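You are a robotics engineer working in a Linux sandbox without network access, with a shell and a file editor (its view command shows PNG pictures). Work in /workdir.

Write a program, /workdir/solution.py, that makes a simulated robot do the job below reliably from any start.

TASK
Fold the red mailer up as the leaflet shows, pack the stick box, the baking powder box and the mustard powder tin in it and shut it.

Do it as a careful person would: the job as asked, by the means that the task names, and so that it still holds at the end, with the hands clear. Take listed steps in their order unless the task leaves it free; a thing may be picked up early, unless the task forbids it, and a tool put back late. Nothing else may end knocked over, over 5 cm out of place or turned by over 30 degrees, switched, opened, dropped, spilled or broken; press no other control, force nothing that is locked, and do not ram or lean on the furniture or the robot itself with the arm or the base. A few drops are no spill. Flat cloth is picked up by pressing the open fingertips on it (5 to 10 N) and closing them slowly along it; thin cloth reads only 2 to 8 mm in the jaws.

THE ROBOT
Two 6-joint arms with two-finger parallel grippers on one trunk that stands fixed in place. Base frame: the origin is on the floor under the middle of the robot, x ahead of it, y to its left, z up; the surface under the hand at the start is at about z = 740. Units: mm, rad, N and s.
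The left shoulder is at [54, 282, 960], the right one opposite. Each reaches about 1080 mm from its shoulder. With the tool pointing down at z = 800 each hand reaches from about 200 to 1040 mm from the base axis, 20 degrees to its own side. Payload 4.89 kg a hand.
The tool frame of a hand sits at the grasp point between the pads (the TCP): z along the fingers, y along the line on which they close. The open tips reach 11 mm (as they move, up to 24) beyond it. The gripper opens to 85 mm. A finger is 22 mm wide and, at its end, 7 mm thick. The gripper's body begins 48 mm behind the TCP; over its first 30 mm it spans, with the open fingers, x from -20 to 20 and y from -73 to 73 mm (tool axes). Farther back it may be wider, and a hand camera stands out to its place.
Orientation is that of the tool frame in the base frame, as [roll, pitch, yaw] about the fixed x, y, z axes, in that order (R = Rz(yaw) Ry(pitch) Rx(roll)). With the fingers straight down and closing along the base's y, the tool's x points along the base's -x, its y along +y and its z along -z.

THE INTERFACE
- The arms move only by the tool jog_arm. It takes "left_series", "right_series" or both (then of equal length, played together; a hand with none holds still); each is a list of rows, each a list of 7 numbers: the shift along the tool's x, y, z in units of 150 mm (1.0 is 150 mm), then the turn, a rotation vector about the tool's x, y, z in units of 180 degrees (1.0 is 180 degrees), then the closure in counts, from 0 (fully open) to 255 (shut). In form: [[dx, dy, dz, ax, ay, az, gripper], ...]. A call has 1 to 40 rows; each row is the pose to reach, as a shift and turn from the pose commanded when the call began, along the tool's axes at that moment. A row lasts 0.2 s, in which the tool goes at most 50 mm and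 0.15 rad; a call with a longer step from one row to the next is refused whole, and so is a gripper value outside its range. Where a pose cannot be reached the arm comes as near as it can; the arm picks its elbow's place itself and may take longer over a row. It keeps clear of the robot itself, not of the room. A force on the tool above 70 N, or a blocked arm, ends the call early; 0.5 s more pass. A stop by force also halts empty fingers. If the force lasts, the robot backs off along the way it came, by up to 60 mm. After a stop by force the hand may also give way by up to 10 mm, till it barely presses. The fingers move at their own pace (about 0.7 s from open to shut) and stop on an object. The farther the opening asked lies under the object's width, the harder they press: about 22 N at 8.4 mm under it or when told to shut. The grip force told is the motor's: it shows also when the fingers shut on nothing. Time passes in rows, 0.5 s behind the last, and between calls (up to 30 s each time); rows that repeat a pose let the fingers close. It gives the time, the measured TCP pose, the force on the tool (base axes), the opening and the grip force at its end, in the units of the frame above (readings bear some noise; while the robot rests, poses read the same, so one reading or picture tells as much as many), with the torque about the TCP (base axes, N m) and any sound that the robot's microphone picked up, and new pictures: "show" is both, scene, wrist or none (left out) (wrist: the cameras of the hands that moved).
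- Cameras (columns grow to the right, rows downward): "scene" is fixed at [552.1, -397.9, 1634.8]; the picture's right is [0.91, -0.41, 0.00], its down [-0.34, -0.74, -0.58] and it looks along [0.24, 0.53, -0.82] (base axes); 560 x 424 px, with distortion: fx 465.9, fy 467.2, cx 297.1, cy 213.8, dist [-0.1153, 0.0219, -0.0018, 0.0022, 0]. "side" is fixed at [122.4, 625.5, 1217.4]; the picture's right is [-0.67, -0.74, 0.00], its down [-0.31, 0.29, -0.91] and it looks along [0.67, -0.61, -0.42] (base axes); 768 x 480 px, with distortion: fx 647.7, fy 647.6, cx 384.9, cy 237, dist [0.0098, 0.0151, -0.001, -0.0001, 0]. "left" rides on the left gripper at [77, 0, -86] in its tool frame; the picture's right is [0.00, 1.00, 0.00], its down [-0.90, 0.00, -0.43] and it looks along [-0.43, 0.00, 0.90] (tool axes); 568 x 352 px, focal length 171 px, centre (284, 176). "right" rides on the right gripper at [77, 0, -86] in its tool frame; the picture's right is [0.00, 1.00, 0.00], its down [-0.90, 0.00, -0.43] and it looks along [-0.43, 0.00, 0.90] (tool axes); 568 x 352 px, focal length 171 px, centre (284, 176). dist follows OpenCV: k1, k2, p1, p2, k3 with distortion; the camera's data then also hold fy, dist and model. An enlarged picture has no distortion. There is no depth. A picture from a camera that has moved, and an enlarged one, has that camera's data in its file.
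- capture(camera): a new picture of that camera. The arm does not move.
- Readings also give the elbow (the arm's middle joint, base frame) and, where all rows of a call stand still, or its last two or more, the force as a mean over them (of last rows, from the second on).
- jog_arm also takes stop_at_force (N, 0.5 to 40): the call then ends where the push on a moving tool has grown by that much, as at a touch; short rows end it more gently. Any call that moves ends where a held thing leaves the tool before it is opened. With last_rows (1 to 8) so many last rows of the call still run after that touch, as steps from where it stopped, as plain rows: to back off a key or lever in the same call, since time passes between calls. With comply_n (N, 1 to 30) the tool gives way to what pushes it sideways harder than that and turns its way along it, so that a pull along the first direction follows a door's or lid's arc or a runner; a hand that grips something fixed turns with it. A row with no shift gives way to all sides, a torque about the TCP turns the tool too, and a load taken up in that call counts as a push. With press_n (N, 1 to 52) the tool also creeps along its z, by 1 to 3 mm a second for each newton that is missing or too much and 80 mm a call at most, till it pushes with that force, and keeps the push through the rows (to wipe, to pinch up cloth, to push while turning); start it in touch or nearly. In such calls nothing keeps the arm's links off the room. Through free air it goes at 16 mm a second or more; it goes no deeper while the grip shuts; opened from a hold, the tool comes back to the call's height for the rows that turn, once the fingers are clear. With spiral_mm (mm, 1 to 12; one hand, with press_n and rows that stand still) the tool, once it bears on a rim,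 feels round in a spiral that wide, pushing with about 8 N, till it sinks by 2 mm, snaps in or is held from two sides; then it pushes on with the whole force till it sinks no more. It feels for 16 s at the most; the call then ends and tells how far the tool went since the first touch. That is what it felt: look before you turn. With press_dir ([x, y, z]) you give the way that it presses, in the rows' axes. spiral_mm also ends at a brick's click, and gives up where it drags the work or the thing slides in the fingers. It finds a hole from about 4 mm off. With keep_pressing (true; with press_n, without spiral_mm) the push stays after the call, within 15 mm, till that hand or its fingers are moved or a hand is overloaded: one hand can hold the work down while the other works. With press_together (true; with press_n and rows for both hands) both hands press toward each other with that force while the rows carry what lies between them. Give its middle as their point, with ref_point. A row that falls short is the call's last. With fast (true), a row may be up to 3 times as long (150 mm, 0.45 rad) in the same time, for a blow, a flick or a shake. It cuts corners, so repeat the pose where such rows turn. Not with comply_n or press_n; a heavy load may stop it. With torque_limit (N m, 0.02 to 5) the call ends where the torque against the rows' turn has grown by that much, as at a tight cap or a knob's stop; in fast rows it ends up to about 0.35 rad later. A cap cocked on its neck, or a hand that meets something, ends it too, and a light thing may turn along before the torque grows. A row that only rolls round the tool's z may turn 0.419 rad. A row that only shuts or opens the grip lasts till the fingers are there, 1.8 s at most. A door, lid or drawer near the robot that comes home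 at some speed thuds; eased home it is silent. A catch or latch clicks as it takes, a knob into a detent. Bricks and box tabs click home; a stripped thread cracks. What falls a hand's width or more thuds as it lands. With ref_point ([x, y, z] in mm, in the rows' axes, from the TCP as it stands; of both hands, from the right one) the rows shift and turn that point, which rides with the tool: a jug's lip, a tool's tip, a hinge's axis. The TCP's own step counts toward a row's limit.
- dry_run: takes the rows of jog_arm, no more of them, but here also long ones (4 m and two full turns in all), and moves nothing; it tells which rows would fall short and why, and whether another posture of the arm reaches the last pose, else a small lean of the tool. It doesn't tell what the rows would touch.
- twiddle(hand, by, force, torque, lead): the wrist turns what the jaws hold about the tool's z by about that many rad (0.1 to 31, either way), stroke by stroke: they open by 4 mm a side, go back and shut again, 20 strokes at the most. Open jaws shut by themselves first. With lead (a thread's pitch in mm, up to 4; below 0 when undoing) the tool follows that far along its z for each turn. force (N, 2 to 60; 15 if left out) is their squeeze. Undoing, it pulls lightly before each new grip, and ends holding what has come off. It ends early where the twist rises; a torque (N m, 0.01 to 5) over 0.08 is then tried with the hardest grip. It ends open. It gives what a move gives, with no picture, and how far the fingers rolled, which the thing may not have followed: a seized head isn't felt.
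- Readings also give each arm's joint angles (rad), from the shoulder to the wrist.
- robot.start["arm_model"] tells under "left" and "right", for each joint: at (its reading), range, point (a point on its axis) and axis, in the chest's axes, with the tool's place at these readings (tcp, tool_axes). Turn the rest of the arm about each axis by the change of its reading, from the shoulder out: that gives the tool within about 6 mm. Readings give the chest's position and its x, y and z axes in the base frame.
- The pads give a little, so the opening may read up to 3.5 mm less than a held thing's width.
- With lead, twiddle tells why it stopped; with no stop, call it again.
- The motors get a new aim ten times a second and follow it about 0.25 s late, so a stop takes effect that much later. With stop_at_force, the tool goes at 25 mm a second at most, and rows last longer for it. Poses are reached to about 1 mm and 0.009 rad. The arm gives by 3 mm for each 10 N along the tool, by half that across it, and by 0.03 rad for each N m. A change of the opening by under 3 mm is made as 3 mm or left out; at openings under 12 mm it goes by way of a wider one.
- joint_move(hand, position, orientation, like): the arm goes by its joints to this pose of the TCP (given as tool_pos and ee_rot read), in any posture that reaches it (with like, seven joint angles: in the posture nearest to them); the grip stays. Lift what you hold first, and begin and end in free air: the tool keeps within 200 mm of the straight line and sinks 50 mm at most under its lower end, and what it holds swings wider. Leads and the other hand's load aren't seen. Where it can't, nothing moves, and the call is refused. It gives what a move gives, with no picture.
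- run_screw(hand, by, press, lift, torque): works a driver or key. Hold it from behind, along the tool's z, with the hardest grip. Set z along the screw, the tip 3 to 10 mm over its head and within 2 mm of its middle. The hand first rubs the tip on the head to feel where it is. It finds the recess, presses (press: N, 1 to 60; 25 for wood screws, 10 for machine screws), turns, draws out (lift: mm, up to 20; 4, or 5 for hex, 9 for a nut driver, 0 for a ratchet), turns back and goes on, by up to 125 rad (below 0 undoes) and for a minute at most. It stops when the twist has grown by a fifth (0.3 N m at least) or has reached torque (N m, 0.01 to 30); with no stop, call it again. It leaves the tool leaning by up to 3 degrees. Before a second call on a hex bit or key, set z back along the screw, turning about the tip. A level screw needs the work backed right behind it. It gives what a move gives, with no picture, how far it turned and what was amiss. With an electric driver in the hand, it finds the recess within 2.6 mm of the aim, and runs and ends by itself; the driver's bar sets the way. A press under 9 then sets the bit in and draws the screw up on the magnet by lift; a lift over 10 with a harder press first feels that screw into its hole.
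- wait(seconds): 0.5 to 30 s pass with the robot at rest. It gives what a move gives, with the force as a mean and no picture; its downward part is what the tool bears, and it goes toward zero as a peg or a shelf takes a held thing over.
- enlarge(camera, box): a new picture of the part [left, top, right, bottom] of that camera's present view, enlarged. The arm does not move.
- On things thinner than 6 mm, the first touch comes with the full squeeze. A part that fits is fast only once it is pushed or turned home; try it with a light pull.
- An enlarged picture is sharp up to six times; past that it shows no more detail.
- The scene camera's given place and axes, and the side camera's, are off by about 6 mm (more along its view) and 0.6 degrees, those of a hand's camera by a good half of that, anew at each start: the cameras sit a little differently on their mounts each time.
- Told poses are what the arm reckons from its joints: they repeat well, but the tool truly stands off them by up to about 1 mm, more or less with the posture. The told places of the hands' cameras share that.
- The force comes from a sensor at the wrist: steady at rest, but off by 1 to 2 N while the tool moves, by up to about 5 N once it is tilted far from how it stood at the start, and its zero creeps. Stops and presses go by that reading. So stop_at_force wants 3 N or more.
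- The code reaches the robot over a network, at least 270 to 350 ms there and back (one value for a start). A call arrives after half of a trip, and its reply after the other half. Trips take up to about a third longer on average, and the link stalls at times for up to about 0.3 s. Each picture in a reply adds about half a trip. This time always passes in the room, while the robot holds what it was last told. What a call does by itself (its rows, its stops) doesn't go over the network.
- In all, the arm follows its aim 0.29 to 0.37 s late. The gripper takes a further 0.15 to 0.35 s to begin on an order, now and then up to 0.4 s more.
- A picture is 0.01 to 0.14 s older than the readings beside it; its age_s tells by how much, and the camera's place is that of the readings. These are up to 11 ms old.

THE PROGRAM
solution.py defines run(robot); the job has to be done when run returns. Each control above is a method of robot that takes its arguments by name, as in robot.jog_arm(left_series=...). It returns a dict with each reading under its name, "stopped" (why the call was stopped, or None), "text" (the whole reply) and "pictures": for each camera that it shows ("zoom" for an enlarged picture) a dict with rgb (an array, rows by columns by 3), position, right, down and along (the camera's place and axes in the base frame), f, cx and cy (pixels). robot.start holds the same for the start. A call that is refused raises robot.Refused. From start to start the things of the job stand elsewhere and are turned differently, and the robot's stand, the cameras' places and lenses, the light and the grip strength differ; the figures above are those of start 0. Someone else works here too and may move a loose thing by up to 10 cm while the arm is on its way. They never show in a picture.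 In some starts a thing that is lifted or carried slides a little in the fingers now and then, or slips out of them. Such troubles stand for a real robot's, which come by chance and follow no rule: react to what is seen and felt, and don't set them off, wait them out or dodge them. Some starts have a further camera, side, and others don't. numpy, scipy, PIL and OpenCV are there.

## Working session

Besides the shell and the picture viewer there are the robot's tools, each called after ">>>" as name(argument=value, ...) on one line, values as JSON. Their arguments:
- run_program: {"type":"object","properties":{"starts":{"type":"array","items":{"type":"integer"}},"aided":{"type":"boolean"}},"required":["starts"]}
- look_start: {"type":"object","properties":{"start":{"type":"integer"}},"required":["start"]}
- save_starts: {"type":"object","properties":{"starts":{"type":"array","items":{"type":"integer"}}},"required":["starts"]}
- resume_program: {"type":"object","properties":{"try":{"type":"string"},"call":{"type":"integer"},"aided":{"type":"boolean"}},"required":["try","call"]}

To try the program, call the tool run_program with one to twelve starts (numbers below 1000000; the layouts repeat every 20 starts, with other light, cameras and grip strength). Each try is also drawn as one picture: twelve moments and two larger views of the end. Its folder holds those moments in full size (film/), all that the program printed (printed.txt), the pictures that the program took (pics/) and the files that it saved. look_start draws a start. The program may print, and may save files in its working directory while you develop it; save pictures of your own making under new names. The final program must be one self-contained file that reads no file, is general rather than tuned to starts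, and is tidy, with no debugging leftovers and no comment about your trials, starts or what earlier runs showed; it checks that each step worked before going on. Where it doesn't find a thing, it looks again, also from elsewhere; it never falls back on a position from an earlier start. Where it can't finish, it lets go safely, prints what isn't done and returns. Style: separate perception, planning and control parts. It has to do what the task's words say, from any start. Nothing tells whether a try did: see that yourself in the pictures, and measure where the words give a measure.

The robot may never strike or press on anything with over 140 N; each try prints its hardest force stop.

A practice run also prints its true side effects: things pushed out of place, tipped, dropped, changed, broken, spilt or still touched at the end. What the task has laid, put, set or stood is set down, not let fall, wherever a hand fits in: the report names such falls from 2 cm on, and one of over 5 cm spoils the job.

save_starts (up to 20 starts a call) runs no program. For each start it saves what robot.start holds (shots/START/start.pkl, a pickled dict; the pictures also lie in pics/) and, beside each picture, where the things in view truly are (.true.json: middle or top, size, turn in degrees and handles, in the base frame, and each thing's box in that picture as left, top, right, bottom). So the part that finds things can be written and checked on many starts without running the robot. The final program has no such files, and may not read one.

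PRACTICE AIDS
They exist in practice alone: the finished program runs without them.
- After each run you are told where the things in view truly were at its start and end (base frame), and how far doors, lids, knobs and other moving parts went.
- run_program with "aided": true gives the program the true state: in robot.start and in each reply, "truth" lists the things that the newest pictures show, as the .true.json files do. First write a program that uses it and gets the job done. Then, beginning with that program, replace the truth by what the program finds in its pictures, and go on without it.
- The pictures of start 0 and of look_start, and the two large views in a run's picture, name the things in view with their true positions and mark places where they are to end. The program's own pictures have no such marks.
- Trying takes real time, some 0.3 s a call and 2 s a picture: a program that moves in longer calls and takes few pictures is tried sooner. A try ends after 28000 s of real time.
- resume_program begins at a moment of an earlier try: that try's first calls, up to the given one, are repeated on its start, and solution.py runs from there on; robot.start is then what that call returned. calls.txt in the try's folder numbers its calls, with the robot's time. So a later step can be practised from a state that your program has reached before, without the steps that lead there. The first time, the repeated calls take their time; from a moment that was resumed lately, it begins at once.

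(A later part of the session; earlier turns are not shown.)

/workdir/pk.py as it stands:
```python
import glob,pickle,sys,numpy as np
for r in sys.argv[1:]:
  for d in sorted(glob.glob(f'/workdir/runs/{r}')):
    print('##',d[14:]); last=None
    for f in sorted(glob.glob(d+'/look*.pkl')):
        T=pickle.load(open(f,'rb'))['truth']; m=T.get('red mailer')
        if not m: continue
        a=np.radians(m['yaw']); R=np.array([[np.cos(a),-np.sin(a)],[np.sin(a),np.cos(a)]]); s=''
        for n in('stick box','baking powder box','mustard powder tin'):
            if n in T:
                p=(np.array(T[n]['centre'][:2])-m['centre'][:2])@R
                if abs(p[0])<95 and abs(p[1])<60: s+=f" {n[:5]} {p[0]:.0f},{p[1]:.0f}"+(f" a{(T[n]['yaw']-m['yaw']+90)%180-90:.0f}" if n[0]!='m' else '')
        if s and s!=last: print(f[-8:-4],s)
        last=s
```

```bash
cd /workdir; cat src/g_job.py
```

```text
# ======================================================================================
# The job
# ======================================================================================
# Each step goes by the measured state, skips what is done and raises Trouble where it didn't work, so it can be run again.

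def find_everything(bench):
    views = bench.survey()
    for offset in (-70, 70, None):
        bench.table = Table(views, TABLE_LEVEL)
        cover, bench.mailer = bench.table.find_blank()
        if cover > 0.5:
            break
        require(offset, "the mailer isn't to be found")
        views = bench.survey(offset)
    bench.table.find_leaflet(bench.mailer)
    for hand in bench.arms:
        bench.calibrate(hand)
    for view in views:
        view.correct(bench.errors[view.hand])
    for thing in THINGS:
        bench.search(thing, views)


def park(bench, thing, span):
    """Carry a thing, low over the table, to a spot outside a span."""
    def plan(hand):
        return plan_parking(bench.arms[hand], bench.table, bench.mailer, bench.others(thing), thing, bench.things[thing], span)

    bench.find(thing)
    hand, grip = bench.pick(thing, lambda hand: plan(hand)[0])
    _, spot, put = plan(hand)
    bench.carry(hand, grip.width, *bench.hands.route(hand, shifted(put, 15 * EZ), grip.p[2] + CARRYING_HEIGHT))
    bench.lower(hand, put)
    bench.things[thing] = spot
    bench.release(hand)


def clear_the_way(bench):
    span = working_span(bench.mailer, working_frame(bench.table), bench.table)
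    for thing in sorted(THINGS, key=lambda thing: -abs(bench.things[thing].origin[1])):
        if intrusion(thing, bench.things[thing], span) > 8:
            park(bench, thing, span)


def pry(bench, hand, flap, side, camera=1):
    """Raise a flat flap by friction on its cut edge and crease it over, while the other hand holds the card down."""
    hands = bench.hands
    up, clear, over, off = ([bench.placed(pose, side) for pose in way] for way in prying(flap, camera))
    inward = bench.mailer.frame.R @ (PANELS[flap.name].outward * (-side, -1, 0))
    start = shifted(up[0], -5 * inward)
    bench.travel(hand, shifted(start, 60 * EZ))
    if bench.angle(flap.name, side) < 14:
        hands.move(hand, shifted(start, 6 * EZ))
        hands.move(hand, shifted(start, -5 * EZ), step=1, stop_at_force=4)
        for newtons in (*range(6, flap.push - 3, 8), flap.push):
            hands.press(hand, newtons, inward)
            require((hands.aim[hand].p - start.p) @ inward < 35, "the fingers found no hold on the card's edge")
        edge = hands.aim[hand]
        hands.move(hand, *[shifted(edge, pose.p - up[0].p) for pose in up[1:]],
                   press_n=flap.push, press_dir=list(map(float, inward @ edge.R)))
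        hands.move(hand, *clear, step=6)
    hands.move(hand, *over, step=6)
    hands.move(hand, *off, step=15)
    bench.expect(flap_angles(flap, flap.rest), side)
    bench.look(hand, [sided(flap.name, side)])
    require(raised(bench, flap, side), "a flap didn't come up")


def raised(bench, flap, side):
    return sum(bench.angle(name, side) for name in flap_angles(flap, 0)) > flap.rest - 17


def raise_a_flap(bench, flaps):
    """See that one of these flaps stands up from the blank, wherever that lies; returns the flap and its side."""
    for flap, side in flaps:
        if raised(bench, flap, side):
            return flap, side
    flap, side, hand, camera, R = plan_prying(bench.arms, bench.table, bench.mailer.frame, flaps)
    bench.rest(hand)
    planned_at = bench.mailer.frame
    bench.hold_down(other(hand), flap, bench.placed(standing(flap.anchor, R, 5), side), flap.press)
    bench.look(hand)
    require(apart(planned_at, bench.mailer.frame) < 15, "the blank has moved")
    pry(bench, hand, flap, side, camera)
    return flap, side


def place_the_blank(bench):
    """Draw the blank by a raised flap to where both arms can fold it."""
    goal = working_frame(bench.table)
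    for _ in range(5):
        if apart(bench.mailer.frame, goal) < 20:
            return
        flap, side = raise_a_flap(bench, list(product((FRONT_FLAP, WING_FLAP), (1, -1))))
        hand, camera, frames = plan_drag(bench.arms, bench.table, bench.mailer, goal, flap, side)
        bench.release(hand)
        bench.rest(other(hand))
        bench.look(hand, [sided(flap.name, side)])
        require(apart(frames[0], bench.mailer.frame) < 30, "the blank has moved")
        way = [mirrored(pose, side) for pose in handle_grip(flap, camera)]
        bench.travel(hand, bench.placed(way[0]))
        bench.hands.move(hand, *map(bench.placed, way[1:]), step=15)
        bench.pinch(hand, "raised flap", 1, 9)
        eased = shifted(way[-1], EZ * np.clip(0.3 * bench.hands.force(hand)[2], 0, 4), 0)
        bench.hands.move(hand, *[frame.pose(eased) for frame in frames], step=12, turn=0.06)
        bench.mailer = Mailer(frames[-1], bench.mailer.angles)
        bench.hands.move(hand, *map(bench.placed, way[::-1]), step=10)
        bench.look(hand, [sided(flap.name, side)], 25)
    raise Trouble("the blank doesn't come to its place")


def hold_side(bench, side):
    """Hold the blank down by the flat side panel opposite the hand that works."""
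    pose = bench.placed(standing((-200, 0), leaning(25, 180, FRONT), 5), side)
    if bench.hold_down(HANDS[-side], "side panel", pose, 30):
        bench.look(HANDS[side])


def crease(bench, side, pushing, angles, entry, back, step=8):
    """Get behind a flap by way of the entry offsets, push it from the first angle to the second, and let it return to the third."""
    first, most, last = angles
    bench.reach(side, shifted(pushing(first), entry[0]))
    bench.work(side, [shifted(pushing(first), entry[1]), pushing(first)], step=20)
    bench.work(side, map(pushing, np.linspace(first, most, 24)), step=step)
    bench.work(side, map(pushing, np.linspace(most, last, 10)), step=2 * step)
    bench.draw_back(HANDS[side], back)


def lift_the_lid(bench, side):
    """Crease the back wall's fold by lifting the lid by its raised wing."""
    hand = HANDS[side]
    bench.hold_down(other(hand), "base", bench.placed(standing((-30, -10), leaning(35, 180, FRONT), 5), side), 30)
    bench.look(hand, [sided(WING, side)])
    back, wing = bench.angle("back"), bench.angle(WING, side)
    bench.reach(side, wing_grip(back, wing, 85, 40))
    bench.work(side, [wing_grip(back, wing, 27, 40), wing_grip(back, wing)], step=20)
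    bench.pinch(hand, "wing", 1, 6)
    bench.work(side, [wing_grip(angle, wing) for angle in np.linspace(back, 70, 16)], step=10)
    bench.work(side, [wing_grip(angle, wing) for angle in np.linspace(70, 35, 6)], step=20)
    bench.draw_back(hand, 60, 40)
    bench.expect({"back": 32})
    bench.look(hand, ["back", sided(WING, side)])
    require(bench.angle("back") > 22, "the lid didn't come up")


def raise_the_walls(bench):
    raise_a_flap(bench, [(FRONT_FLAP, 1), (FRONT_FLAP, -1)])
    side = 1 if bench.angle("back") > 22 else raise_a_flap(bench, [(WING_FLAP, 1), (WING_FLAP, -1)])[1]
    if bench.angle("back") <= 22:
        lift_the_lid(bench, side)
    if bench.angle("back") < 66:
        hold_side(bench, side)
        crease(bench, side, pushing_back_wall, (20, 165, 65), (vec(110, 0, 20), vec(90, 0, 0)), 130, 15)
        bench.expect({"back": 77})
        bench.look(HANDS[side], ["back", "front", sided(WING, side)])
        require(bench.angle("back") >= 66, "the back wall doesn't stay up")
    if bench.angle("front") < 68:
        hold_side(bench, side)
        crease(bench, side, pushing_front_wall, (bench.angle("front") - 20, 160, 65), (vec(0, -40, 30), vec(0, -25, 5)), 70)
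        bench.expect({"front": 78})
        bench.look(HANDS[side], ["front", "back"])
        require(bench.angle("front") >= 68, "the front wall doesn't stay up")


def turn_in_the_ears(bench):
    for side in (1, -1):
        ears = [ear for ear in (FRONT_EAR, BACK_EAR) if bench.angle(ear, side) < 72]
        if ears:
            hold_side(bench, side)
            for ear in ears:
                crease(bench, side, partial(pushing_ear, ear), (-25, 168, 70), (vec(90, 0, 50), vec(45, 0, 5)), 130)
                bench.expect({ear: 85}, side)
            bench.look(HANDS[side], ["front", "back"] + [sided(ear, side) for ear in ears])
            require(all(bench.angle(ear, side) >= 72 for ear in ears), "an ear doesn't stay in")


def hold_ears(bench, side):
    """Press on the ears of a side, which sets the front and back wall upright for the other side's inner wall."""
    hand, hands = HANDS[side], bench.hands
    for _ in range(3):
        bench.look(hand, ["front", "back"])
        poses = [on_ears(*walls) for walls in np.linspace((bench.angle("front"), bench.angle("back")), (90, 90), 5)]
        bench.reach(side, shifted(poses[0], 45 * EZ))
        bench.holds[hand] = Hold("ears", None, 60, 60)
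        bench.work(side, [shifted(poses[0], 14 * EZ)])
        bench.work(side, [shifted(poses[0], -16 * EZ)], step=3, stop_at_force=4)
        for a, b in zip(poses, poses[1:]):
            hands.press(hand, 8, rows=3)
            hands.press(hand, 8, rows=2, width=b.width, by=(bench.placed(b, side).p - bench.placed(a, side).p) * (1, 1, 0))
        hands.press(hand, 20, rows=6, keep_pressing=True)
        if abs(hands.aim[hand].p[2] - bench.placed(poses[-1], side).p[2] + 3) < 6:
            return
    raise Trouble("the fingers find no hold on the ears")


def locked(bench, side):
    return side in bench.latched and abs(bench.angle(OUTER, side) - 90) < 12


def clear_the_wing(bench, side):
    """Bend a wing and the lid back, out of the way of the inner wall and of the hand that folds it."""
    def bend_back(pushing, name, angles, rest):
        crease(bench, side, partial(pushing, bench.mailer.angles), angles, (vec(0, -20, 60), vec(0, -10, 25)), 70, 12)
        bench.expect({name: rest}, side)
        bench.look(HANDS[side], ["back", "lid", sided(WING, side)])

    upright = locked(bench, -side)
    if bench.angle(WING, side) > (22 if upright else 65):
        bend_back(bending_wing, WING, (bench.angle(WING, side) + 20, -55, 10), 0)
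    if upright and wing_room(bench.mailer.angles, side) < 3:
        lid = bench.angle("lid")
        most = 2 * min(lid, 0) - 1.5 * max(bench.angle(WING, side), 0) - 24
        bend_back(bending_lid, "lid", (lid + 12, most, lid + 5), most / 2 + 8)
        require(wing_room(bench.mailer.angles, side) > 1, "a wing stays in the way")


def raise_outer_wall(bench, side):
    """Lift the outer wall by the raised inner wall."""
    hand = HANDS[side]
    if not raised(bench, INNER_FLAP, side):
        pry(bench, hand, INNER_FLAP, side)
    bench.reach(side, inner_wall_grip(0, 75, 110, 40))
    bench.work(side, [inner_wall_grip(0, 75, width=40)], step=20)
    bench.pinch(hand, "inner wall", 1, 6)
    bench.work(side, [inner_wall_grip(outer, 75 + outer / 4) for outer in range(11, 89, 11)], step=20, stop_at_force=30)
    bench.work(side, [inner_wall_grip(outer, 75 + outer / 4) for outer in (65, 50)], step=20)
    bench.draw_back(hand, 45, 50)
    bench.expect(side_angles(38, 87, 6), side)
    bench.look(hand, [sided(OUTER, side), sided(INNER, side)])
    require(bench.angle(OUTER, side) >= 28, "the outer wall doesn't stay up")


def roll_inner_wall(bench, side):
    """Roll the inner wall over the ears, till it is pinched against the outer wall."""
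    hand = HANDS[side]
    if bench.angle(OUTER, side) > 72:
        keys, entry = [(90, 205), (90, 215)], (vec(10, 0, 70), vec(4, 0, 25))
    else:
        keys, entry = [(45, 138), (70, 158), (90, 180), (90, 200), (90, 215)], (vec(70, 0, 15), 45 * EX)
    start = rolling(*keys[0])
    bench.reach(side, shifted(start, entry[0]))
    bench.work(side, [shifted(start, entry[1]), start], step=12)
    bench.holds[hand] = Hold("rolled wall", 55, 80, 0)
    bench.work(side, [rolling(*row) for row in stages(keys, 4)], step=12)
    bench.expect({**side_angles(90, 213, 7), FRONT_EAR: 90, BACK_EAR: 90}, side)
    if not locked(bench, -side):
        hold_ears(bench, -side)
    bench.work(side, [rolling(*row) for row in stages([(90, 215), (90, 235), (90, 250), (90, 260)], 4)], step=12)
    bench.work(side, [locking(28, bench.hands.aim[hand].width)])
    bench.pinch(hand, "doubled wall", 6, 14)


def palm_on_wall(bench, side):
    bench.hands.set_opening(HANDS[side], 15)
    bench.work(side, [locking(13, 15)], step=5)


def palm_off(bench, hand):
    bench.hands.move(hand, shifted(bench.hands.aim[hand], 10 * EZ))
    bench.hands.sync(hand)
    bench.release(hand)


def press_tabs_home(bench, side, clicks):
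    """Press on the doubled wall with the palm while the fingers loosen, till so many clicks have been heard."""
    hand, hands = HANDS[side], bench.hands
    if bench.holds_by(other(hand), "ears"):
        bench.release(other(hand))
    palm_on_wall(bench, side)
    for _ in range(5):
        hands.press(hand, 12)
        hands.press(hand, 12, width=0)
        hands.press(hand, 50, rows=6)
        cut_short = hands.press(hand, 50, rows=9, width=16)
        if cut_short:
            hands.press(hand, 45, rows=8, width=16)
        if hands.clicks >= clicks:
            bench.latched.add(side)
            bench.expect(WALLS_UP, side)
            break
    palm_off(bench, hand)


def press_again(bench, side):
    """Seat the side that was folded first, now that the ears under it lie level."""
    palm_on_wall(bench, side)
    bench.hands.press(HANDS[side], 12)
    bench.hands.press(HANDS[side], 50, rows=8)
    palm_off(bench, HANDS[side])


def check_side(bench, side):
    """Look at a side wall after the press. Where its tabs didn't click, it either stands wedged or has sprung back."""
    if side not in bench.latched:
        bench.expect(side_angles(90, 235, 65), side)
    sprung = bench.mailer.folded({sided(name, side): angle for name, angle in side_angles(57, 174, 40).items()})
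    bench.look(HANDS[side], ["front", "back", *(sided(name, side) for name in (WING, OUTER, INNER))], 12, [sprung])
    require(locked(bench, side), "the side wall's tabs didn't go home")


def fold_side(bench, side):
    """Raise the outer wall, roll the inner wall over the ears and press its tabs into the slots."""
    if locked(bench, side):
        return
    hand = HANDS[side]
    if locked(bench, -side):
        bench.hold_wall(-side, standing((EAR_X, -5), leaning(30, -90, FRONT), 35, 10))
    else:
        inside = standing(INNER_FLAP.anchor, leaning(15, 205, heading(220)), 5)
        bench.hold_down(other(hand), "inside", bench.placed(inside, side), INNER_FLAP.press, 120)
    bench.look(hand, ["front", "back", sided(WING, side), sided(OUTER, side)])
    if locked(bench, side):
        return
    bench.latched.discard(side)
    clear_the_wing(bench, side)
    if bench.angle(OUTER, side) < 28:
        raise_outer_wall(bench, side)
    clicks = bench.hands.clicks + 2
    roll_inner_wall(bench, side)
    press_tabs_home(bench, side, clicks)
    check_side(bench, side)
    if bench.holds_by(other(hand), "wall"):
        press_again(bench, -side)


def fold_the_sides(bench):
    for side in sorted((1, -1), key=lambda side: -bench.angle(WING, side)):
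        fold_side(bench, side)


def fold_wings_and_tuck(bench):
    fold_the_sides(bench)
    for side in (-1, 1):
        if bench.angle(WING, side) < 80:
            bench.release(HANDS[side])
            bench.hold_wall(-side, wall_grip(30))
            bench.look(HANDS[side], [sided(WING, side), "lid"])
            pushing, first = partial(pushing_wing, bench.angle("lid")), bench.angle(WING, side) - 18
            crease(bench, side, pushing, (first, 182, 80), np.outer((-50, -25), pushing(first).R[:, 2]), 60, 12)
            bench.expect({WING: 91}, side)
            bench.look(HANDS[side], [sided(WING, side), "lid"])
            require(bench.angle(WING, side) >= 80, "a wing doesn't stay in")
    if bench.angle("tuck") < 30 or bench.angle("lid") > -26:
        bench.release("right")
        if bench.hold_wall(-1, wall_grip(30)):
            bench.look("right", ["lid", "tuck"])
        now = bench.angle("lid"), bench.angle("tuck")
        bench.reach(1, tuck_grip(*now, 115, 50))
        bench.work(1, [tuck_grip(*now, width=50)], step=20)
        bench.pinch("right", "tuck flap", 1, 6)
        bench.work(1, [tuck_grip(*row) for row in stages([now, (-72, 88), (-36, 44)], 10)], step=12)
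        bench.draw_back("right", 60, 50)
        bench.expect({"lid": -35, "tuck": 44})
        bench.look("right", ["lid", "tuck"])
        require(bench.angle("tuck") >= 30 and bench.angle("lid") <= -26, "the lid doesn't stay back")


def look_inside(bench, hand, thing):
    """Measure the box from above; returns the place in its frame where a thing lies in it, or None."""
    bench.rest(other(hand))
    for pose in OVERHEAD:
        bench.travel(hand, bench.placed(pose))
        view = bench.view(hand, around(bench.mailer.frame.point([(0, 0, 0), (0, 0, 70)]), 125))
        if not bench.locate(view):
            bench.look(hand, wander=25)
        frame = bench.mailer.frame
        for overlap, at in find_thing(view, thing, TABLE_LEVEL + CARD):
            if overlap > 0.72 and over_the_base(frame, at):
                bench.things[thing] = at
                return Frame(frame.local(at.origin), at.yaw - frame.yaw)
    return None


def leave_in_the_box(bench, hand, put):
    bench.hands.set_opening(hand, put.width + 5)
    del bench.holds[hand]
    bench.hands.move(hand, bench.placed(shifted(put, 95 * EZ, put.width + 5)), step=15)


def put_in(bench, packing):
    thing, hands, put = packing.thing, bench.hands, packing_grip(packing, packing.spot)

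    def plan(hand):
        return plan_packing_grip(bench.arms[hand], bench.table, bench.mailer, bench.others(thing), packing, bench.things[thing])

    bench.find(thing)
    if not plan(bench.hand_for(thing)):
        park(bench, thing, WORKING_SPAN)
    hand, grip = bench.pick(thing, plan)
    bench.look(other(hand))
    bench.rest(other(hand))
    way = [bench.placed(pose) for pose in way_in(packing, bench.arms[hand].inward)]
    bench.carry(hand, grip.width, *hands.route(hand, way[0], grip.p[2] + CARRYING_HEIGHT), *way[1:])
    if bench.lower(hand, bench.placed(put)) > 15:
        bench.carry(hand, grip.width, *way[::-1])
        bench.carry(hand, grip.width, *hands.route(hand, shifted(grip, CARRYING_HEIGHT * EZ)))
        raise Trouble(f"the {thing.name} doesn't go into the box")
    leave_in_the_box(bench, hand, put)
    return hand


def put_right(bench, hand, packing, at):
    """Grip a thing that has come to lie off its spot in the box, and shift it there."""
    take, put = packing_grip(packing, at.origin), packing_grip(packing, packing.spot)
    bench.travel(hand, bench.placed(shifted(opened(take, 8), 95 * EZ)))
    bench.grip(hand, packing.thing, bench.placed(take), 8)
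    bench.carry(hand, put.width, bench.placed(shifted(take, 4 * EZ)), bench.placed(shifted(put, 4 * EZ)))
    bench.lower(hand, bench.placed(put))
    leave_in_the_box(bench, hand, put)


def push_home(bench, hand, push, at):
    start = max(push.start, at.origin @ push.way - push.gap - 6)
    bench.travel(hand, bench.placed(pushing_thing(push, at.origin, start, 105)))
    poses = [pushing_thing(push, at.origin, along) for along in (start, push.goal - push.gap, push.goal - push.gap - 4)]
    bench.hands.move(hand, bench.placed(shifted(poses[0], 16 * EZ)), step=15)
    require(not bench.hands.move(hand, bench.placed(poses[0]), step=6, stop_at_force=5), "the fingers don't fit in")
    bench.hands.move(hand, *map(bench.placed, poses[1:]), step=8)
    bench.hands.move(hand, bench.placed(shifted(poses[-1], 100 * EZ)), step=20)


def pack(bench, packing):
    """Put a thing in and push it to its place, clear of the next one's spot."""
    thing, push = packing.thing, packing.push
    hand = bench.hand_for(thing) if thing in bench.things else "right"
    outside = thing in bench.things and not over_the_base(bench.mailer.frame, bench.things[thing], 70)
    at = None if outside else look_inside(bench, hand, thing)
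    if at is None:
        hand = put_in(bench, packing)
        at = look_inside(bench, hand, thing)
    for _ in range(3):
        require(at, f"the {thing.name} isn't to be seen in the box")
        if not clear_of_the_lid(thing, at) and abs(at.origin[0] - packing.spot[0]) < 8:
            put_right(bench, hand, packing, at)
        elif push and at.origin @ push.way < push.goal - 5:
            push_home(bench, hand, push, at)
        else:
            return
        at = look_inside(bench, hand, thing)


def pack_the_things(bench):
    for packing in PACKINGS:
        pack(bench, packing)
    for thing in THINGS:
        require(look_inside(bench, "right", thing), f"the {thing.name} isn't to be seen in the box")


def reopen_the_lid(bench):
    """Bend a lid that hangs half shut back again."""
    bench.hold_down("left", "wall top", bench.placed(on_wall_top(), -1), 14)
    bench.look("right", ["lid", "tuck"])
    lid, tuck = bench.angle("lid"), bench.angle("tuck")
    crease(bench, 1, partial(raising_lid, tuck), (lid + 4, -75, -35), (vec(75, -16, 45), vec(45, -10, 15)), 90, 12)
    bench.expect({"lid": -30})
    bench.look("right", ["lid", "tuck"], 12, [bench.mailer.folded({"lid": lid})])
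    require(bench.angle("lid") < 10, "the lid doesn't go back")


def lower_the_lid(bench):
    """Bring the lid down with the tuck flap folded under it, till the flap is inside the front wall."""
    if bench.angle("lid") >= 10:
        reopen_the_lid(bench)
    bench.hold_wall(-1, wall_grip(30))
    bench.look("right", ["lid", "tuck"])
    lid, tuck = bench.angle("lid"), bench.angle("tuck")
    keys = [(lid, tuck, 50)] + [key for key in ((-16, 44, 50), (0, 52, 52), (12, 68, 50)) if key[0] > lid and key[1] >= tuck - 5]
    start = lowering_lid(*keys[0])
    if bench.arms["right"].margin(bench.placed(shifted(start, vec(0, 15, 30)))) < 0:
        start, keys = shifted(start, 60 * EX), keys[len(keys) > 1:]  # far from the robot, the lid is first taken nearer to the arm
    bench.reach(1, shifted(start, vec(0, 15, 30)))
    bench.work(1, [shifted(start, 15 * EY), start, lowering_lid(*keys[0])], step=10)
    bench.work(1, [lowering_lid(*row) for row in stages(keys + [(14, 85, 48), (14, 100, 46), (14, 116, 44)], 5)], step=10)
    bench.rest("left")
    keys = (14, 116, 44), (30, 118, 40), (45, 119, 38), (55, 119, 36), (66, 117, 34)
    bench.work(1, [lowering_lid(*row) for row in stages(keys, 5)], step=10)
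    bench.work(1, [tucking(*row) for row in stages([(66, 117, 34, 34), (73, 106, 27, 36), (79, 98, 17, 40)], 5)], step=10)
    bench.work(1, [pressing_lid(*row) for row in stages([(79, 46), (82, 85)], 9) + [(85, 85), (88, 85), (90, 85)]], step=6)


def shut_the_lid(bench):
    hands, lowered = bench.hands, bench.angle("lid") > 70
    if lowered:
        bench.reach(1, shifted(pressing_lid(bench.angle("lid"), 85), 40 * EZ))
        bench.work(1, [pressing_lid(bench.angle("lid"), 85)], step=10)
    else:
        lower_the_lid(bench)
    hands.press("right", 25 if lowered else 10, rows=8)
    proud = hands.aim["right"].p[2] - bench.placed(pressing_lid(90, 85)).p[2]
    hands.move("right", shifted(hands.aim["right"], 40 * EZ), step=8)
    hands.sync("right")
    hands.move("right", shifted(hands.aim["right"], bench.mailer.frame.R @ vec(0, -100, 120)))
    bench.expect({"lid": 90, "tuck": 88})
    bench.look("right", ["lid", "tuck"], 15, [bench.mailer.folded({"lid": 78, "tuck": 100})], profile_lookouts(bench.mailer.frame))
    require(proud < 4 and bench.angle("lid") > 86, "the lid doesn't stay shut")


def recover(bench):
    """Let go of everything and measure the mailer afresh."""
    for hand in bench.arms:
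        bench.let_go(hand)
    if bench.mailer is not None:
        bench.rest("left")
        bench.look("right", [name for name in HINGES if name not in (TOP, sided(TOP, -1))], 25)


STEPS = (("find the mailer and the things", find_everything), ("clear the way", clear_the_way),
         ("draw the blank to the middle", place_the_blank), ("raise the front and back wall", raise_the_walls),
         ("turn in the ears", turn_in_the_ears), ("fold the side walls", fold_the_sides),
         ("fold the wings and the tuck flap", fold_wings_and_tuck), ("pack the things", pack_the_things),
         ("shut the lid", shut_the_lid))


def run(robot):
    bench = Bench(robot)
    for index, (name, step) in enumerate(STEPS):
        for tries_left in (3, 2, 1, 0):
            try:
                step(bench)
                break
            except (Trouble, robot.Refused) as trouble:
                print(f"{name}: {trouble}")
                try:
                    recover(bench)
                except (Trouble, robot.Refused) as trouble:
                    print(f"{name}: {trouble}")
                if not tries_left:
                    print("Not done:", "; ".join(name for name, _ in STEPS[index:]))
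                    return
    for hand in bench.arms:
        bench.rest(hand)
    print("The mailer is folded, packed and shut.")
```

```bash
cd /workdir; cat build.py; cat dev.py; cat sm.sh; python3 build.py stop=zzz && wc -l solution.py
```

```text
"""build.py [final] | [stop=prefix] [resume=RUN:call] [extra=file]"""
import sys,glob,pickle,base64,zlib
s=''.join(open(f).read() for f in sorted(glob.glob('/workdir/src/[a-g]_*.py')))
o=dict(a.split('=') if '=' in a else (a,1) for a in sys.argv[1:])
if 'final' not in o:
    res='None'; n0=0
    if 'resume' in o:
        r,c=o['resume'].split(':'); n0=int(c); f=open(glob.glob(f'/workdir/runs/{r}*/states.pkl')[0],'rb')
        while True:
            n,name,S=pickle.load(f)
            if n==n0: break
        res=f"__import__('pickle').loads(__import__('base64').b64decode({base64.b64encode(pickle.dumps((name,S)))!r}))"
    s+=f"\n_STOP={o.get('stop')!r}\n_N0={n0}\n_RESUME={res}\n"
    if 'extra' in o: s+=open(o['extra']).read()
    s+=open('/workdir/dev.py').read()
open('/workdir/solution.py','w').write(s); compile(s,'s','exec')


# ---------------- development harness ----------------
import pickle as _pk, time as _tm
_VERBOSE = True; _now = [None]
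np.set_printoptions(precision=1, suppress=True, linewidth=220)
_N = {'front wall': 'front', 'back wall': 'back', 'lid': 'lid', 'tuck flap': 'tuck'}
for _a, _s in (('right', 1), ('left', -1)):
    _N.update({f'{_a} {k}': (v, _s) for k, v in (('front ear', 'front ear'), ('back ear', 'back ear'), ('outer wall', 'outer'), ('wall top', 'top'), ('inner wall', 'inner'), ('lid wing', 'wing'))})
def _ab(n): return n[:2] if isinstance(n, str) else ''.join(w[0] for w in n[0].split()) + 'RL'[n[1] < 0]
class _Spy:
    def __init__(s, r): s.r, s.start, s.Refused, s.n, s.truth = r, r.start, r.Refused, _N0, {}
    def __getattr__(s, k):
        def call(**kw):
            with open('states.pkl', 'ab') as f: _pk.dump((s.n, _now[0], _state(_bench)), f)
            s.n += 1
            rep = getattr(s.r, k)(**kw)
            if rep.get('truth'): s.truth = {t['name'].replace('red mailer ', ''): t for t in rep['truth']}
            if rep.get('stopped') and 'as was asked' not in rep['stopped']: _log('STOP', rep['stopped'][:150])
            for l in rep['text'].splitlines():
                if l.startswith('heard') or 'short by' in l: _log(l[:150])
            if _VERBOSE and k == 'jog_arm' and _bench.mailer is not None:
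                h = [x[:-7] for x in kw if x.endswith('_series')][0]; F = _bench.mailer.frame; m = s.truth.get('red mailer', {})
                with open('calls_log.txt', 'a') as f: print(f'[{s.n}]', h[0], len(kw[h + '_series']), kw.get('press_n', ''), F.local(rep[h + '_tool_pos']), 'F', np.array(rep[h + '_wrist_force']) @ F.R, 'w', rep[h + '_gripper_width'],
                    m.get('centre', ''), m.get('yaw', ''), m.get('tilt', ''), ' '.join(f"{_ab(k)}={s.truth[n]['now']:.0f}" for n, k in _N.items() if abs(s.truth.get(n, {}).get('now', 0)) > 4), file=f)
            return rep
        return call
def _log(*a):
    with open('log.txt', 'a') as f: print(f'[{_spy.n}]', *a, file=f)
def _cmp(m):
    T = _spy.truth; t = T.get('red mailer'); o = ''
    if t: o = f"at {m.values()[[0,1,3]]} err {np.r_[m.frame.origin[:2]-t['centre'][:2], np.degrees(wrap(m.frame.yaw-np.radians(t['yaw'])))]} tilt {t['tilt']} "
    else: o = f"at {m.values()[[0,1,3]]} "
    for n, k in _N.items():
        tr = T.get(n, {}).get('now')
        if abs(m.angles[k]) > 4 or (tr is not None and abs(tr) > 4): o += f"{_ab(k)}={m.angles[k]:.0f}" + (f"/{tr:.0f} " if tr is not None else ' ')
    return o
_locate_mailer = locate_mailer
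def locate_mailer(view, prior, loose, errors, wander):
    t = _tm.process_time(); fit = _locate_mailer(view, prior, loose, errors, wander)
    _log('LOOK', view.hand[0], f'sup {support(fit):.2f} mis {mismatch(view, fit.mailer):.3f} {_tm.process_time()-t:.1f}s', _cmp(fit.mailer))
    _pk.dump(dict(hand=view.hand, picture=view.picture, tool=tuple(view.tool), white=_bench.white[view.hand], errors=errors, prior=[p.values() for p in prior], loose=list(loose), wander=wander,
                  truth=_spy.truth, other=tuple(_bench.hands.aim[other(view.hand)]), fit=fit.mailer.values()), open(f'look{_spy.n:04d}.pkl', 'wb'))
    return fit
_find_thing = find_thing
def find_thing(view, thing, level, **kw):
    r = _find_thing(view, thing, level, **kw); t = _spy.truth.get(thing.name)
    if r and view.f > 175: _log('THING', thing.name[:5], *[f"{o:.2f} {f.origin[:2]} {np.degrees(f.yaw):.0f}" for o, f in r[:2]], '' if not t else f"true {t['centre']} {t['yaw']} tilt {t['tilt']}")
    return r
def _traced(f, name):
    def g(*a, **k):
        _log('>', name, *[getattr(x, 'name', x) for x in a[1:] if isinstance(x, (str, int, Thing, Flap))])
        try: return f(*a, **k)
        except Trouble as e: _log('TROUBLE', name, e); raise
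    return g
_recover = recover
def recover(b):
    if _STOP: raise SystemExit
    _recover(b)
for _n in 'park pry hold_side crease lift_the_lid hold_ears reopen_the_lid roll_inner_wall press_tabs_home clear_the_wing fold_side put_in recover'.split(): globals()[_n] = _traced(globals()[_n], _n)
for _n in 'hold_down hold_wall pick search'.split(): setattr(Bench, _n, _traced(getattr(Bench, _n), _n))
_calibrate = Bench.calibrate
def _cal(self, hand):
    _calibrate(self, hand); t = self.table; _log('CAL', self.errors[hand], _cmp(self.mailer), 'table', t.front, t.back, t.right, t.left)
Bench.calibrate = _cal
_pinch = Bench.pinch
def _pin(self, hand, name, *a):
    try: _pinch(self, hand, name, *a)
    finally: _log('pinch', name, self.hands.opening(hand), self.hands.force(hand))
Bench.pinch = _pin
def _state(b):
    return dict(errors=b.errors, white=b.white, table=b.table and dict(front=b.table.front, back=b.table.back, left=b.table.left, right=b.table.right), mailer=b.mailer and b.mailer.values(),
                things={k.name: (*v.origin, v.yaw) for k, v in b.things.items()}, holds={h: (v[0] if isinstance(v[0], str) else 'x', *v[1:]) for h, v in b.holds.items()},
                aim={h: (a.p, a.R, a.width) for h, a in b.hands.aim.items()}, model=b.hands.robot.start['arm_model'], size=b.hands.readings['size'], f=b.hands.readings['f'],
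                readings={k: v for k, v in b.hands.readings.items() if k.startswith(('left_', 'right_', 'chest'))})
def _stepped(name, f):
    def g(b):
        _log('=====', name); _now[0] = name
        with open('states.pkl', 'ab') as fh: _pk.dump((_spy.n, name, _state(b)), fh)
        if _STOP and name.startswith(_STOP): raise SystemExit
        return f(b)
    return name, g
STEPS = tuple(_stepped(*s) for s in STEPS)
_init = Bench.__init__
def _binit(self, robot):
    global _bench
    _bench = self
    if _RESUME:
        S = _RESUME[1]; z = np.zeros((*S['size'], 3), np.uint8)
        robot.start = {**S['readings'], 'arm_model': S['model'], 'pictures': {h: dict(rgb=z, f=S['f']) for h in ('left', 'right')}}
        globals()['table_white'] = lambda *a: None
    _init(self, robot)
    if _RESUME:
        self.errors, self.white, self.holds = S['errors'], S['white'], {h: Hold(*v) for h, v in S['holds'].items()}
        self.table = Table.__new__(Table); self.table.__dict__.update(S['table'], level=TABLE_LEVEL)
        self.mailer = Mailer.from_values(S['mailer']); self.hands.aim = {h: Pose(*a) for h, a in S['aim'].items()}
        self.latched = {s for s in (1, -1) if abs(sum(self.angle(n, s) for n in (OUTER, TOP, INNER)) - 270) < 25}
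        self.things = {t: Frame(S['things'][t.name][:3], S['things'][t.name][3]) for t in THINGS if t.name in S['things']}
Bench.__init__ = _binit
_run = run
def run(robot):
    global _spy, STEPS
    _spy = _Spy(robot)
    if _RESUME: STEPS = STEPS[[n for n, _ in STEPS].index(_RESUME[0]):]
    if 'experiment' in globals():
        b = Bench(_spy); _now[0] = _RESUME and _RESUME[0]
        try: experiment(b)
        except Trouble as e: print('TROUBLE', e)
        return
    try: _run(_spy)
    except SystemExit: pass
#!/bin/sh
# sm.sh RUN : one-line-per-event summary of all starts of runs matching RUN
for d in /workdir/runs/$1*; do echo "## $(basename $d) $(tail -1 $d/log.txt | cut -d' ' -f1) $(grep LOOK $d/log.txt | tail -1 | grep -oE ' (li|tu)=[-0-9/]*' | tr -d '\n') $(python3 /workdir/pk.py $(basename $d) | tail -1) | $(tr '\n' '|' < $d/printed.txt | cut -c1-500)"; grep -E "TROUBLE|STOP|short by" $d/log.txt | grep -v "held thing left" | cut -c1-140 | head -${N:-6}; done
2125 solution.py
```

```bash
cd /workdir; cat src/f_control.py
```

```text
# ======================================================================================
# Control
# ======================================================================================

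class Hands:
    """Moves the two hands along poses given in the base frame, and takes their pictures."""

    def __init__(self, robot):
        self.robot, self.readings = robot, dict(robot.start)
        self.arms = {hand: Arm(model, robot.start["chest position"]) for hand, model in robot.start["arm_model"].items()}
        self.aim = {hand: self.measured(hand)._replace(width=min(self.opening(hand), MAX_OPENING)) for hand in self.arms}
        self.clicks = 0
        self.readings.update(size=robot.start["pictures"]["left"]["rgb"].shape[:2], f=robot.start["pictures"]["left"]["f"])

    def measured(self, hand):
        R = Rotation.from_euler("xyz", self.readings[hand + "_ee_rot"]).as_matrix()
        return Pose(vec(*self.readings[hand + "_tool_pos"]), R)

    def force(self, hand):
        return vec(*self.readings[hand + "_wrist_force"])

    def opening(self, hand):
        return self.readings[hand + "_gripper_width"]

    def sync(self, hand, share=1.0):
        """Go on from where the hand really is, or from so far towards it."""
        aim, real = self.aim[hand], self.measured(hand)
        self.aim[hand] = Pose(aim.p + share * (real.p - aim.p), aim.R @ rot(share * rotvec(aim.R.T @ real.R)), aim.width)

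    def rows(self, paths, step, turn):
        """The paths cut into rows that are short enough, with the opening changing evenly on the way."""
        last, rows = {hand: self.aim[hand] for hand in paths}, []
        for poses in zip(*paths.values()):
            ends = {hand: pose if pose.width is not None else pose._replace(width=last[hand].width)
                    for hand, pose in zip(paths, poses)}
            turns = {hand: rotvec(last[hand].R.T @ ends[hand].R) for hand in paths}
            count = int(np.ceil(max(max(np.linalg.norm(ends[hand].p - last[hand].p) / step,
                                        np.linalg.norm(turns[hand]) / turn, 1) for hand in paths) - 1e-6))
            for t in np.arange(1, count + 1) / count:
                rows.append({hand: Pose(a.p + t * (ends[hand].p - a.p), a.R @ rot(t * turns[hand]),
                                        a.width + t * (ends[hand].width - a.width)) for hand, a in last.items()})
            last = ends
        return rows

    def _distance(self, row):
        return max(np.linalg.norm(pose.p - self.aim[hand].p) + 200 * np.linalg.norm(rotvec(pose.R.T @ self.aim[hand].R))
                   + abs(pose.width - self.opening(hand)) / 4 for hand, pose in row.items())

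    def follow(self, paths, step=40, turn=0.14, carrying=False, **options):
        """Play paths ({hand: poses}) together. Tells whether a touch, a press that came home or a lost load ended them."""
        rows, interruptions = self.rows(paths, step, turn), 0
        while rows:
            batch = rows[:40]
            while any(np.linalg.norm(rotvec(self.aim[hand].R.T @ row[hand].R)) > 2.8 for row in batch for hand in row):
                batch = batch[:-1]
            series = {}
            for hand in paths:
                start = self.aim[hand]
                series[hand + "_series"] = [[*map(float, (row[hand].p - start.p) @ start.R / 150),
                                             *map(float, rotvec(start.R.T @ row[hand].R) / np.pi),
                                             int(round(np.clip(255 - 3 * row[hand].width, 0, 255)))] for row in batch]
            reply = self.robot.jog_arm(**series, **options)
            self.readings.update(reply)
            self.clicks += sum(line.count("click") for line in reply["text"].splitlines() if line.startswith("heard"))
            self.aim.update(batch[-1])
            rows, stop, short = rows[len(batch):], reply["stopped"], "short by" in reply["text"]
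            if stop or short or "press_n" in options:
                for hand in paths:
                    self.sync(hand)
            if stop and ("as was asked" in stop or carrying and "left the tool" in stop or "press_n" in options and "limit" in stop):
                return True
            if stop and "left the tool" in stop and interruptions < 4:
                # Card that springs off the fingers ends a call like a thing that is lost: go on from here.
                interruptions += 1
                reached = min(range(len(batch)), key=lambda i: self._distance(batch[i]))
                for hand in paths:
                    self.aim[hand] = self.aim[hand]._replace(width=batch[reached][hand].width)
                rest = batch[min(reached + 1, len(batch) - 1):] + rows
                rows = self.rows({hand: [row[hand] for row in rest] for hand in paths}, step, turn)
            elif stop:
                raise Trouble(stop)
            elif short and self._distance({hand: pose._replace(width=self.opening(hand)) for hand, pose in batch[-1].items()}) > 15:
                raise Trouble("a pose is out of reach")
        return False

    def move(self, hand, *poses, **options):
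        return self.follow({hand: poses}, **options)

    def set_opening(self, hand, width):
        self.move(hand, *[self.aim[hand]._replace(width=width)] * 2)

    def press(self, hand, newtons, direction=-EZ, rows=4, width=None, by=np.zeros(3), **options):
        pose = shifted(self.aim[hand], by, width)
        return self.move(hand, *[pose] * rows, press_n=newtons, press_dir=list(map(float, unit(direction) @ pose.R)), **options)

    def route(self, hand, goal, height=0):
        """Poses that lead up to a height, across with the last joint staying in its range, and down to the goal."""
        arm, start = self.arms[hand], self.aim[hand]
        a, b = (Pose(vec(*pose.p[:2], max(pose.p[2], height)), pose.R) for pose in (start, goal))
        across = []
        for t in np.linspace(0, 1, 9)[1:]:
            p, z = a.p + t * (b.p - a.p), unit((1 - t) * a.R[:, 2] + t * b.R[:, 2])
            width = None if goal.width is None else start.width + min(1, 2 * t) * (goal.width - start.width)
            across.append(Pose(p, arm.with_spin(p, z, (1 - t) * arm.spin(a) + t * arm.spin(b)), width))
        return [a] + across + [goal]

    def fly_both(self, goals, height=0):
        self.follow({hand: self.route(hand, goal, height) for hand, goal in goals.items()}, step=45)

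    def picture(self, hand, points=None):
        """A picture from a hand's camera, of all that it sees or enlarged to what holds these points."""
        pose = self.measured(hand)
        height, width = self.readings["size"]
        box = np.array([0, 0, width, height], float)
        if points is not None:
            seen = ((points - pose.p) @ pose.R - CAMERA_PLACE) @ CAMERA_AXES.T
            pixels = self.readings["f"] * seen[:, :2] / np.maximum(seen[:, 2:], 30) + box[2:] / 2
            low, high = np.clip(pixels.min(0), 0, box[2:]), np.clip(pixels.max(0), 0, box[2:])
            half = box[2:] / 2 * np.clip(((high - low + 16) / box[2:]).max(), 0.2, 1)
            middle = np.clip((low + high) / 2, half, box[2:] - half)
            box = np.r_[middle - half, middle + half]
        return self.robot.enlarge(camera=hand, box=[int(v) for v in box])["pictures"]["zoom"], pose


Hold = namedtuple("Hold", "name width lift back")  # what a hand holds, and the opening and way by which it lets go


class Bench:
    """What is known of the table, the mailer and the things, and the hands' ways of looking at and handling them."""

    def __init__(self, robot):
        self.hands = Hands(robot)
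        self.arms = self.hands.arms
        self.white = {hand: table_white(robot.start["pictures"][hand], TABLE_LEVEL) for hand in self.arms}
        self.errors = {hand: np.zeros(6) for hand in self.arms}
        self.table = self.mailer = None
        self.things = {}
        self.holds = {}
        self.latched = set()  # the sides whose tabs have clicked home

    def angle(self, name, side=1):
        return self.mailer.angles[sided(name, side)]

    def expect(self, angles, side=1):
        self.mailer = self.mailer.folded({sided(name, side): angle for name, angle in angles.items()})

    def placed(self, pose, side=1):
        return self.mailer.frame.pose(mirrored(pose, side))

    def others(self, thing):
        return {name: frame for name, frame in self.things.items() if name is not thing}

    # ---- moving

    def clearances(self, hand, pose):
        """The room to the card, to things on the table, to the leaflet, to the other arm and to the arm's limits."""
        balls = self.arms[hand].balls(pose)
        others = self.arms[other(hand)].balls(self.hands.aim[other(hand)])
        return vec((self.mailer.distance(balls[:, :3]) - balls[:, 3]).min(),
                   (balls[:, 2] - balls[:, 3]).min() - TABLE_LEVEL - THING_HEIGHT,
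                   room(balls, self.table), gap(balls, others), self.arms[hand].margin(pose))

    def travel(self, hand, goal):
        """Let go of what the hand holds and go to a pose by the lowest route that is clear."""
        self.release(hand)
        ends = self.hands.aim[hand], goal._replace(width=self.hands.aim[hand].width if goal.width is None else goal.width)
        if np.linalg.norm(ends[0].p - goal.p) < 2 and np.allclose(ends[0].R, goal.R, atol=0.01) and ends[0].width == ends[1].width:
            return
        at_ends = [self.clearances(hand, end) for end in ends]

        def spare(pose):
            wanted = [free + 0.25 * np.linalg.norm(pose.p - end.p) for end, free in zip(ends, at_ends)]
            return (self.clearances(hand, pose) - np.minimum(np.minimum(*wanted), 20)).min() + 4

        best, most = None, -np.inf
        for height in (0, 70, 120, 170, 230, 290, 350):
            route = self.hands.route(hand, ends[1], TABLE_LEVEL + height)
            least = min(spare(row[hand]) for row in self.hands.rows({hand: route}, 20, 0.2))
            if least > most:
                best, most = route, least
            if least >= 0:
                break
        self.hands.move(hand, *best, step=45)
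        self.hands.sync(hand, 0.5)

    def rest(self, hand):
        self.travel(hand, Pose(vec(450, -480 * self.arms[hand].inward, TABLE_LEVEL + 340), DOWN))

    def work(self, side, poses, **options):
        """Move a side's hand along poses that are planned on the mailer."""
        return self.hands.move(HANDS[side], *[self.placed(pose, side) for pose in poses], **options)

    def reach(self, side, pose):
        self.travel(HANDS[side], self.placed(pose, side))

    def draw_back(self, hand, by, width=None):
        """Draw the hand back along its fingers, as far as the arm's reach allows."""
        if width is not None:
            self.hands.set_opening(hand, width)
        poses = [withdrawn(self.hands.aim[hand], share * by) for share in (1, 0.85, 0.7, 0.55)]
        self.hands.move(hand, next((pose for pose in poses if self.arms[hand].margin(pose) > -5), poses[-1]))

    # ---- looking

    def view(self, hand, points=None):
        view = View(hand, *self.hands.picture(hand, points), self.white[hand], self.errors[hand])
        view.hide(self.arms[other(hand)].balls(self.hands.aim[other(hand)]))
        return view

    def survey(self, offset=0):
        """Pictures of the whole table from high above."""
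        views = []
        for x in (520 + offset, 740 + offset):
            self.hands.fly_both({hand: Pose(vec(x, -(260 + offset) * arm.inward, TABLE_LEVEL + 440), DOWN, MAX_OPENING)
                                 for hand, arm in self.arms.items()}, TABLE_LEVEL + 340)
            views += [self.view(hand) for hand in self.arms]
        return views

    def calibrate(self, hand):
        """Find a camera's mounting error and the blank's place from pictures of it taken from all round."""
        self.rest(other(hand))
        views = []
        for pose in calibration_poses(self.arms[hand], self.table, self.mailer.frame):
            self.travel(hand, pose)
            views.append(self.view(hand, around(self.mailer.corners(), 10)))
        start = fit_silhouette(views[0], self.mailer, (), 30)
        fit = fit_edges(views, start, np.r_[20, 20, 0, 5, np.zeros(len(HINGES))], np.zeros(6),
                        (4, 4, 4, 0.5, 0.5, 0.5), (24, 14, 8, 4, 4, 2.5, 2.5))
        require(support(fit) > 0.65, "the pictures of the blank don't agree")
        self.mailer, self.errors[hand] = fit.mailer, fit.error

    def look(self, hand, loose=(), wander=8, otherwise=(), first=()):
        """Measure anew where the mailer lies and how its loose creases stand, from further places if need be.

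        `otherwise` are other guesses at the mailer, for a move that may have gone wrong; `first` are poses to try first."""
        poses = [*first, *lookouts(self.mailer.frame, -self.arms[hand].inward)]
        for pose in [pose for pose in poses if self.clearances(hand, pose).min() > 5]:
            self.travel(hand, pose)
            view = self.view(hand, around(self.mailer.corners(), 2 * wander))
            if self.locate(view, loose, wander, otherwise):
                return
            wander = max(50, 2 * wander)
        raise Trouble("the mailer isn't to be made out")

    def locate(self, view, loose=(), wander=8, otherwise=()):
        fit = locate_mailer(view, [self.mailer, *otherwise], loose, self.errors[view.hand], wander)
        good = support(fit) > 0.6 and mismatch(view, fit.mailer) < 0.05
        if good:
            self.mailer = fit.mailer
        return good

    def glance(self, hand, thing, radius, level=TABLE_LEVEL):
        """Look for a thing near its last place from where the hand is. Tells whether it was seen."""
        last = self.things[thing].origin
        fits = find_thing(self.view(hand, around(last[None], radius + thing.length / 2)), thing, level)
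        fits = [frame for overlap, frame in fits if overlap > 0.78 and np.linalg.norm(frame.origin - last) < radius]
        if fits:
            self.things[thing] = fits[0]
        return bool(fits)

    def hand_for(self, thing):
        return "left" if self.things[thing].origin[1] > 0 else "right"

    def sight(self, thing):
        """Look at a thing from near by, from further sides if need be. Tells whether it was seen."""
        hand = self.hand_for(thing)
        poses = [pose for pose in thing_lookouts(self.arms[hand], self.things[thing].origin) if self.clearances(hand, pose).min() > 10]
        for pose in poses[:4]:
            self.travel(hand, pose)
            if self.glance(hand, thing, 130):
                return True
        return False

    def search(self, thing, views=None):
        """Find a thing anywhere on the table."""
        for offset in (0, -70, 70):
            for frame in candidates(views or self.survey(offset), thing, self.table)[:3]:
                self.things[thing] = frame
                if self.sight(thing):
                    return
            self.things.pop(thing, None)
            views = None
        raise Trouble(f"the {thing.name} isn't to be found")

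    def find(self, thing):
        if thing not in self.things or not self.sight(thing):
            self.search(thing)

    # ---- holding the mailer

    def holds_by(self, hand, name):
        return hand in self.holds and self.holds[hand].name == name

    def hold_down(self, hand, name, pose, newtons, back=60):
        """Press the card on the table with the shut fingertips. Tells whether the hold is a new one."""
        if self.holds_by(hand, name):
            return False
        self.travel(hand, withdrawn(pose, back))
        self.hands.move(hand, pose)
        free = self.hands.force(hand)
        self.holds[hand] = Hold(name, None, 30, back)
        self.hands.press(hand, newtons, rows=8)
        strain = (self.hands.force(hand) - free) * (0.25, 0.25, 0)
        self.hands.press(hand, newtons, rows=5, by=strain, keep_pressing=True)
        return True

    def hold_wall(self, side, grip):
        """Pinch a finished side wall. Tells whether the hold is a new one."""
        hand = HANDS[side]
        if self.holds_by(hand, "wall"):
            return False
        self.reach(side, withdrawn(grip._replace(width=30), 60))
        self.holds[hand] = Hold("wall", 24, 0, 80)
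        self.work(side, [grip._replace(width=30)], step=20)
        self.pinch(hand, "side wall", 6, 16)
        return True

    def pinch(self, hand, name, least, most):
        self.hands.set_opening(hand, 0)
        require(least <= self.hands.opening(hand) <= most, f"the fingers missed the {name}")

    def release(self, hand):
        if hand in self.holds:
            hold = self.holds.pop(hand)
            if hold.width:
                self.hands.set_opening(hand, hold.width)
            if hold.lift:
                self.hands.move(hand, shifted(self.hands.aim[hand], hold.lift * EZ), step=15)
                self.hands.sync(hand)
            if hold.back:
                self.draw_back(hand, hold.back)

    def let_go(self, hand):
        """From wherever a step has ended: set down or let go what the hand holds, and take it up and away."""
        self.hands.sync(hand)
        if hand in self.holds and self.holds[hand].name in THINGS:
            self.lower(hand, shifted(self.hands.aim[hand], -120 * EZ))
        elif hand not in self.holds and self.hands.aim[hand].width < 1 < self.hands.opening(hand):
            self.hands.set_opening(hand, min(self.hands.opening(hand) + 25, MAX_OPENING))
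        self.release(hand)
        if self.hands.aim[hand].p[2] < TABLE_LEVEL + 240:
            self.draw_back(hand, 70)

    # ---- handling things

    def carries(self, hand, span):
        return abs(self.hands.opening(hand) - span) < 5

    def pick(self, thing, plan):
        """Take a thing by the grip that plan(hand) gives for where it is last seen, just before the fingers go down."""
        def planned(hand):
            grip = plan(hand)
            require(grip, f"the {thing.name} can't be gripped where it lies")
            return grip

        for _ in range(4):
            hand, seen = self.hand_for(thing), self.things[thing]
            self.travel(hand, shifted(opened(planned(hand)), 50 * EZ))
            if not self.glance(hand, thing, 130):
                self.find(thing)
            if np.linalg.norm(self.things[thing].origin - seen.origin) < 4:
                break
        grip = planned(hand)
        self.travel(hand, shifted(opened(grip), 35 * EZ))
        self.grip(hand, thing, grip)
        return hand, grip

    def grip(self, hand, thing, grip, play=26):
        """Go down round a thing and shut the fingers on it."""
        blocked = self.hands.move(hand, opened(grip, play), step=10, stop_at_force=6)
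        if not blocked:
            self.hands.move(hand, grip._replace(width=0), grip._replace(width=0))
        if blocked or not self.carries(hand, grip.width):
            self.hands.set_opening(hand, opened(grip, play).width)
            self.hands.move(hand, shifted(self.hands.aim[hand], 70 * EZ))
            raise Trouble(f"the fingers missed the {thing.name}")
        self.holds[hand] = Hold(thing, grip.width + 5, 60, 0)

    def carry(self, hand, span, *poses):
        lost = self.hands.move(hand, *[pose._replace(width=0) for pose in poses], carrying=True)
        thing = self.holds[hand].name
        self.things[thing] = Frame((*self.hands.aim[hand].p[:2], TABLE_LEVEL), 0)
        if lost or self.hands.opening(hand) < 10:
            self.holds[hand] = Hold(None, None, 60, 0)
        require(not lost and self.carries(hand, span), f"the {thing.name} slipped in the fingers")

    def lower(self, hand, pose):
        """Lower what the hand holds till it bears. Tells how far above the pose that is."""
        self.hands.move(hand, shifted(pose, -3 * EZ, 0), step=6, stop_at_force=4)
        return self.hands.aim[hand].p[2] - pose.p[2]
```

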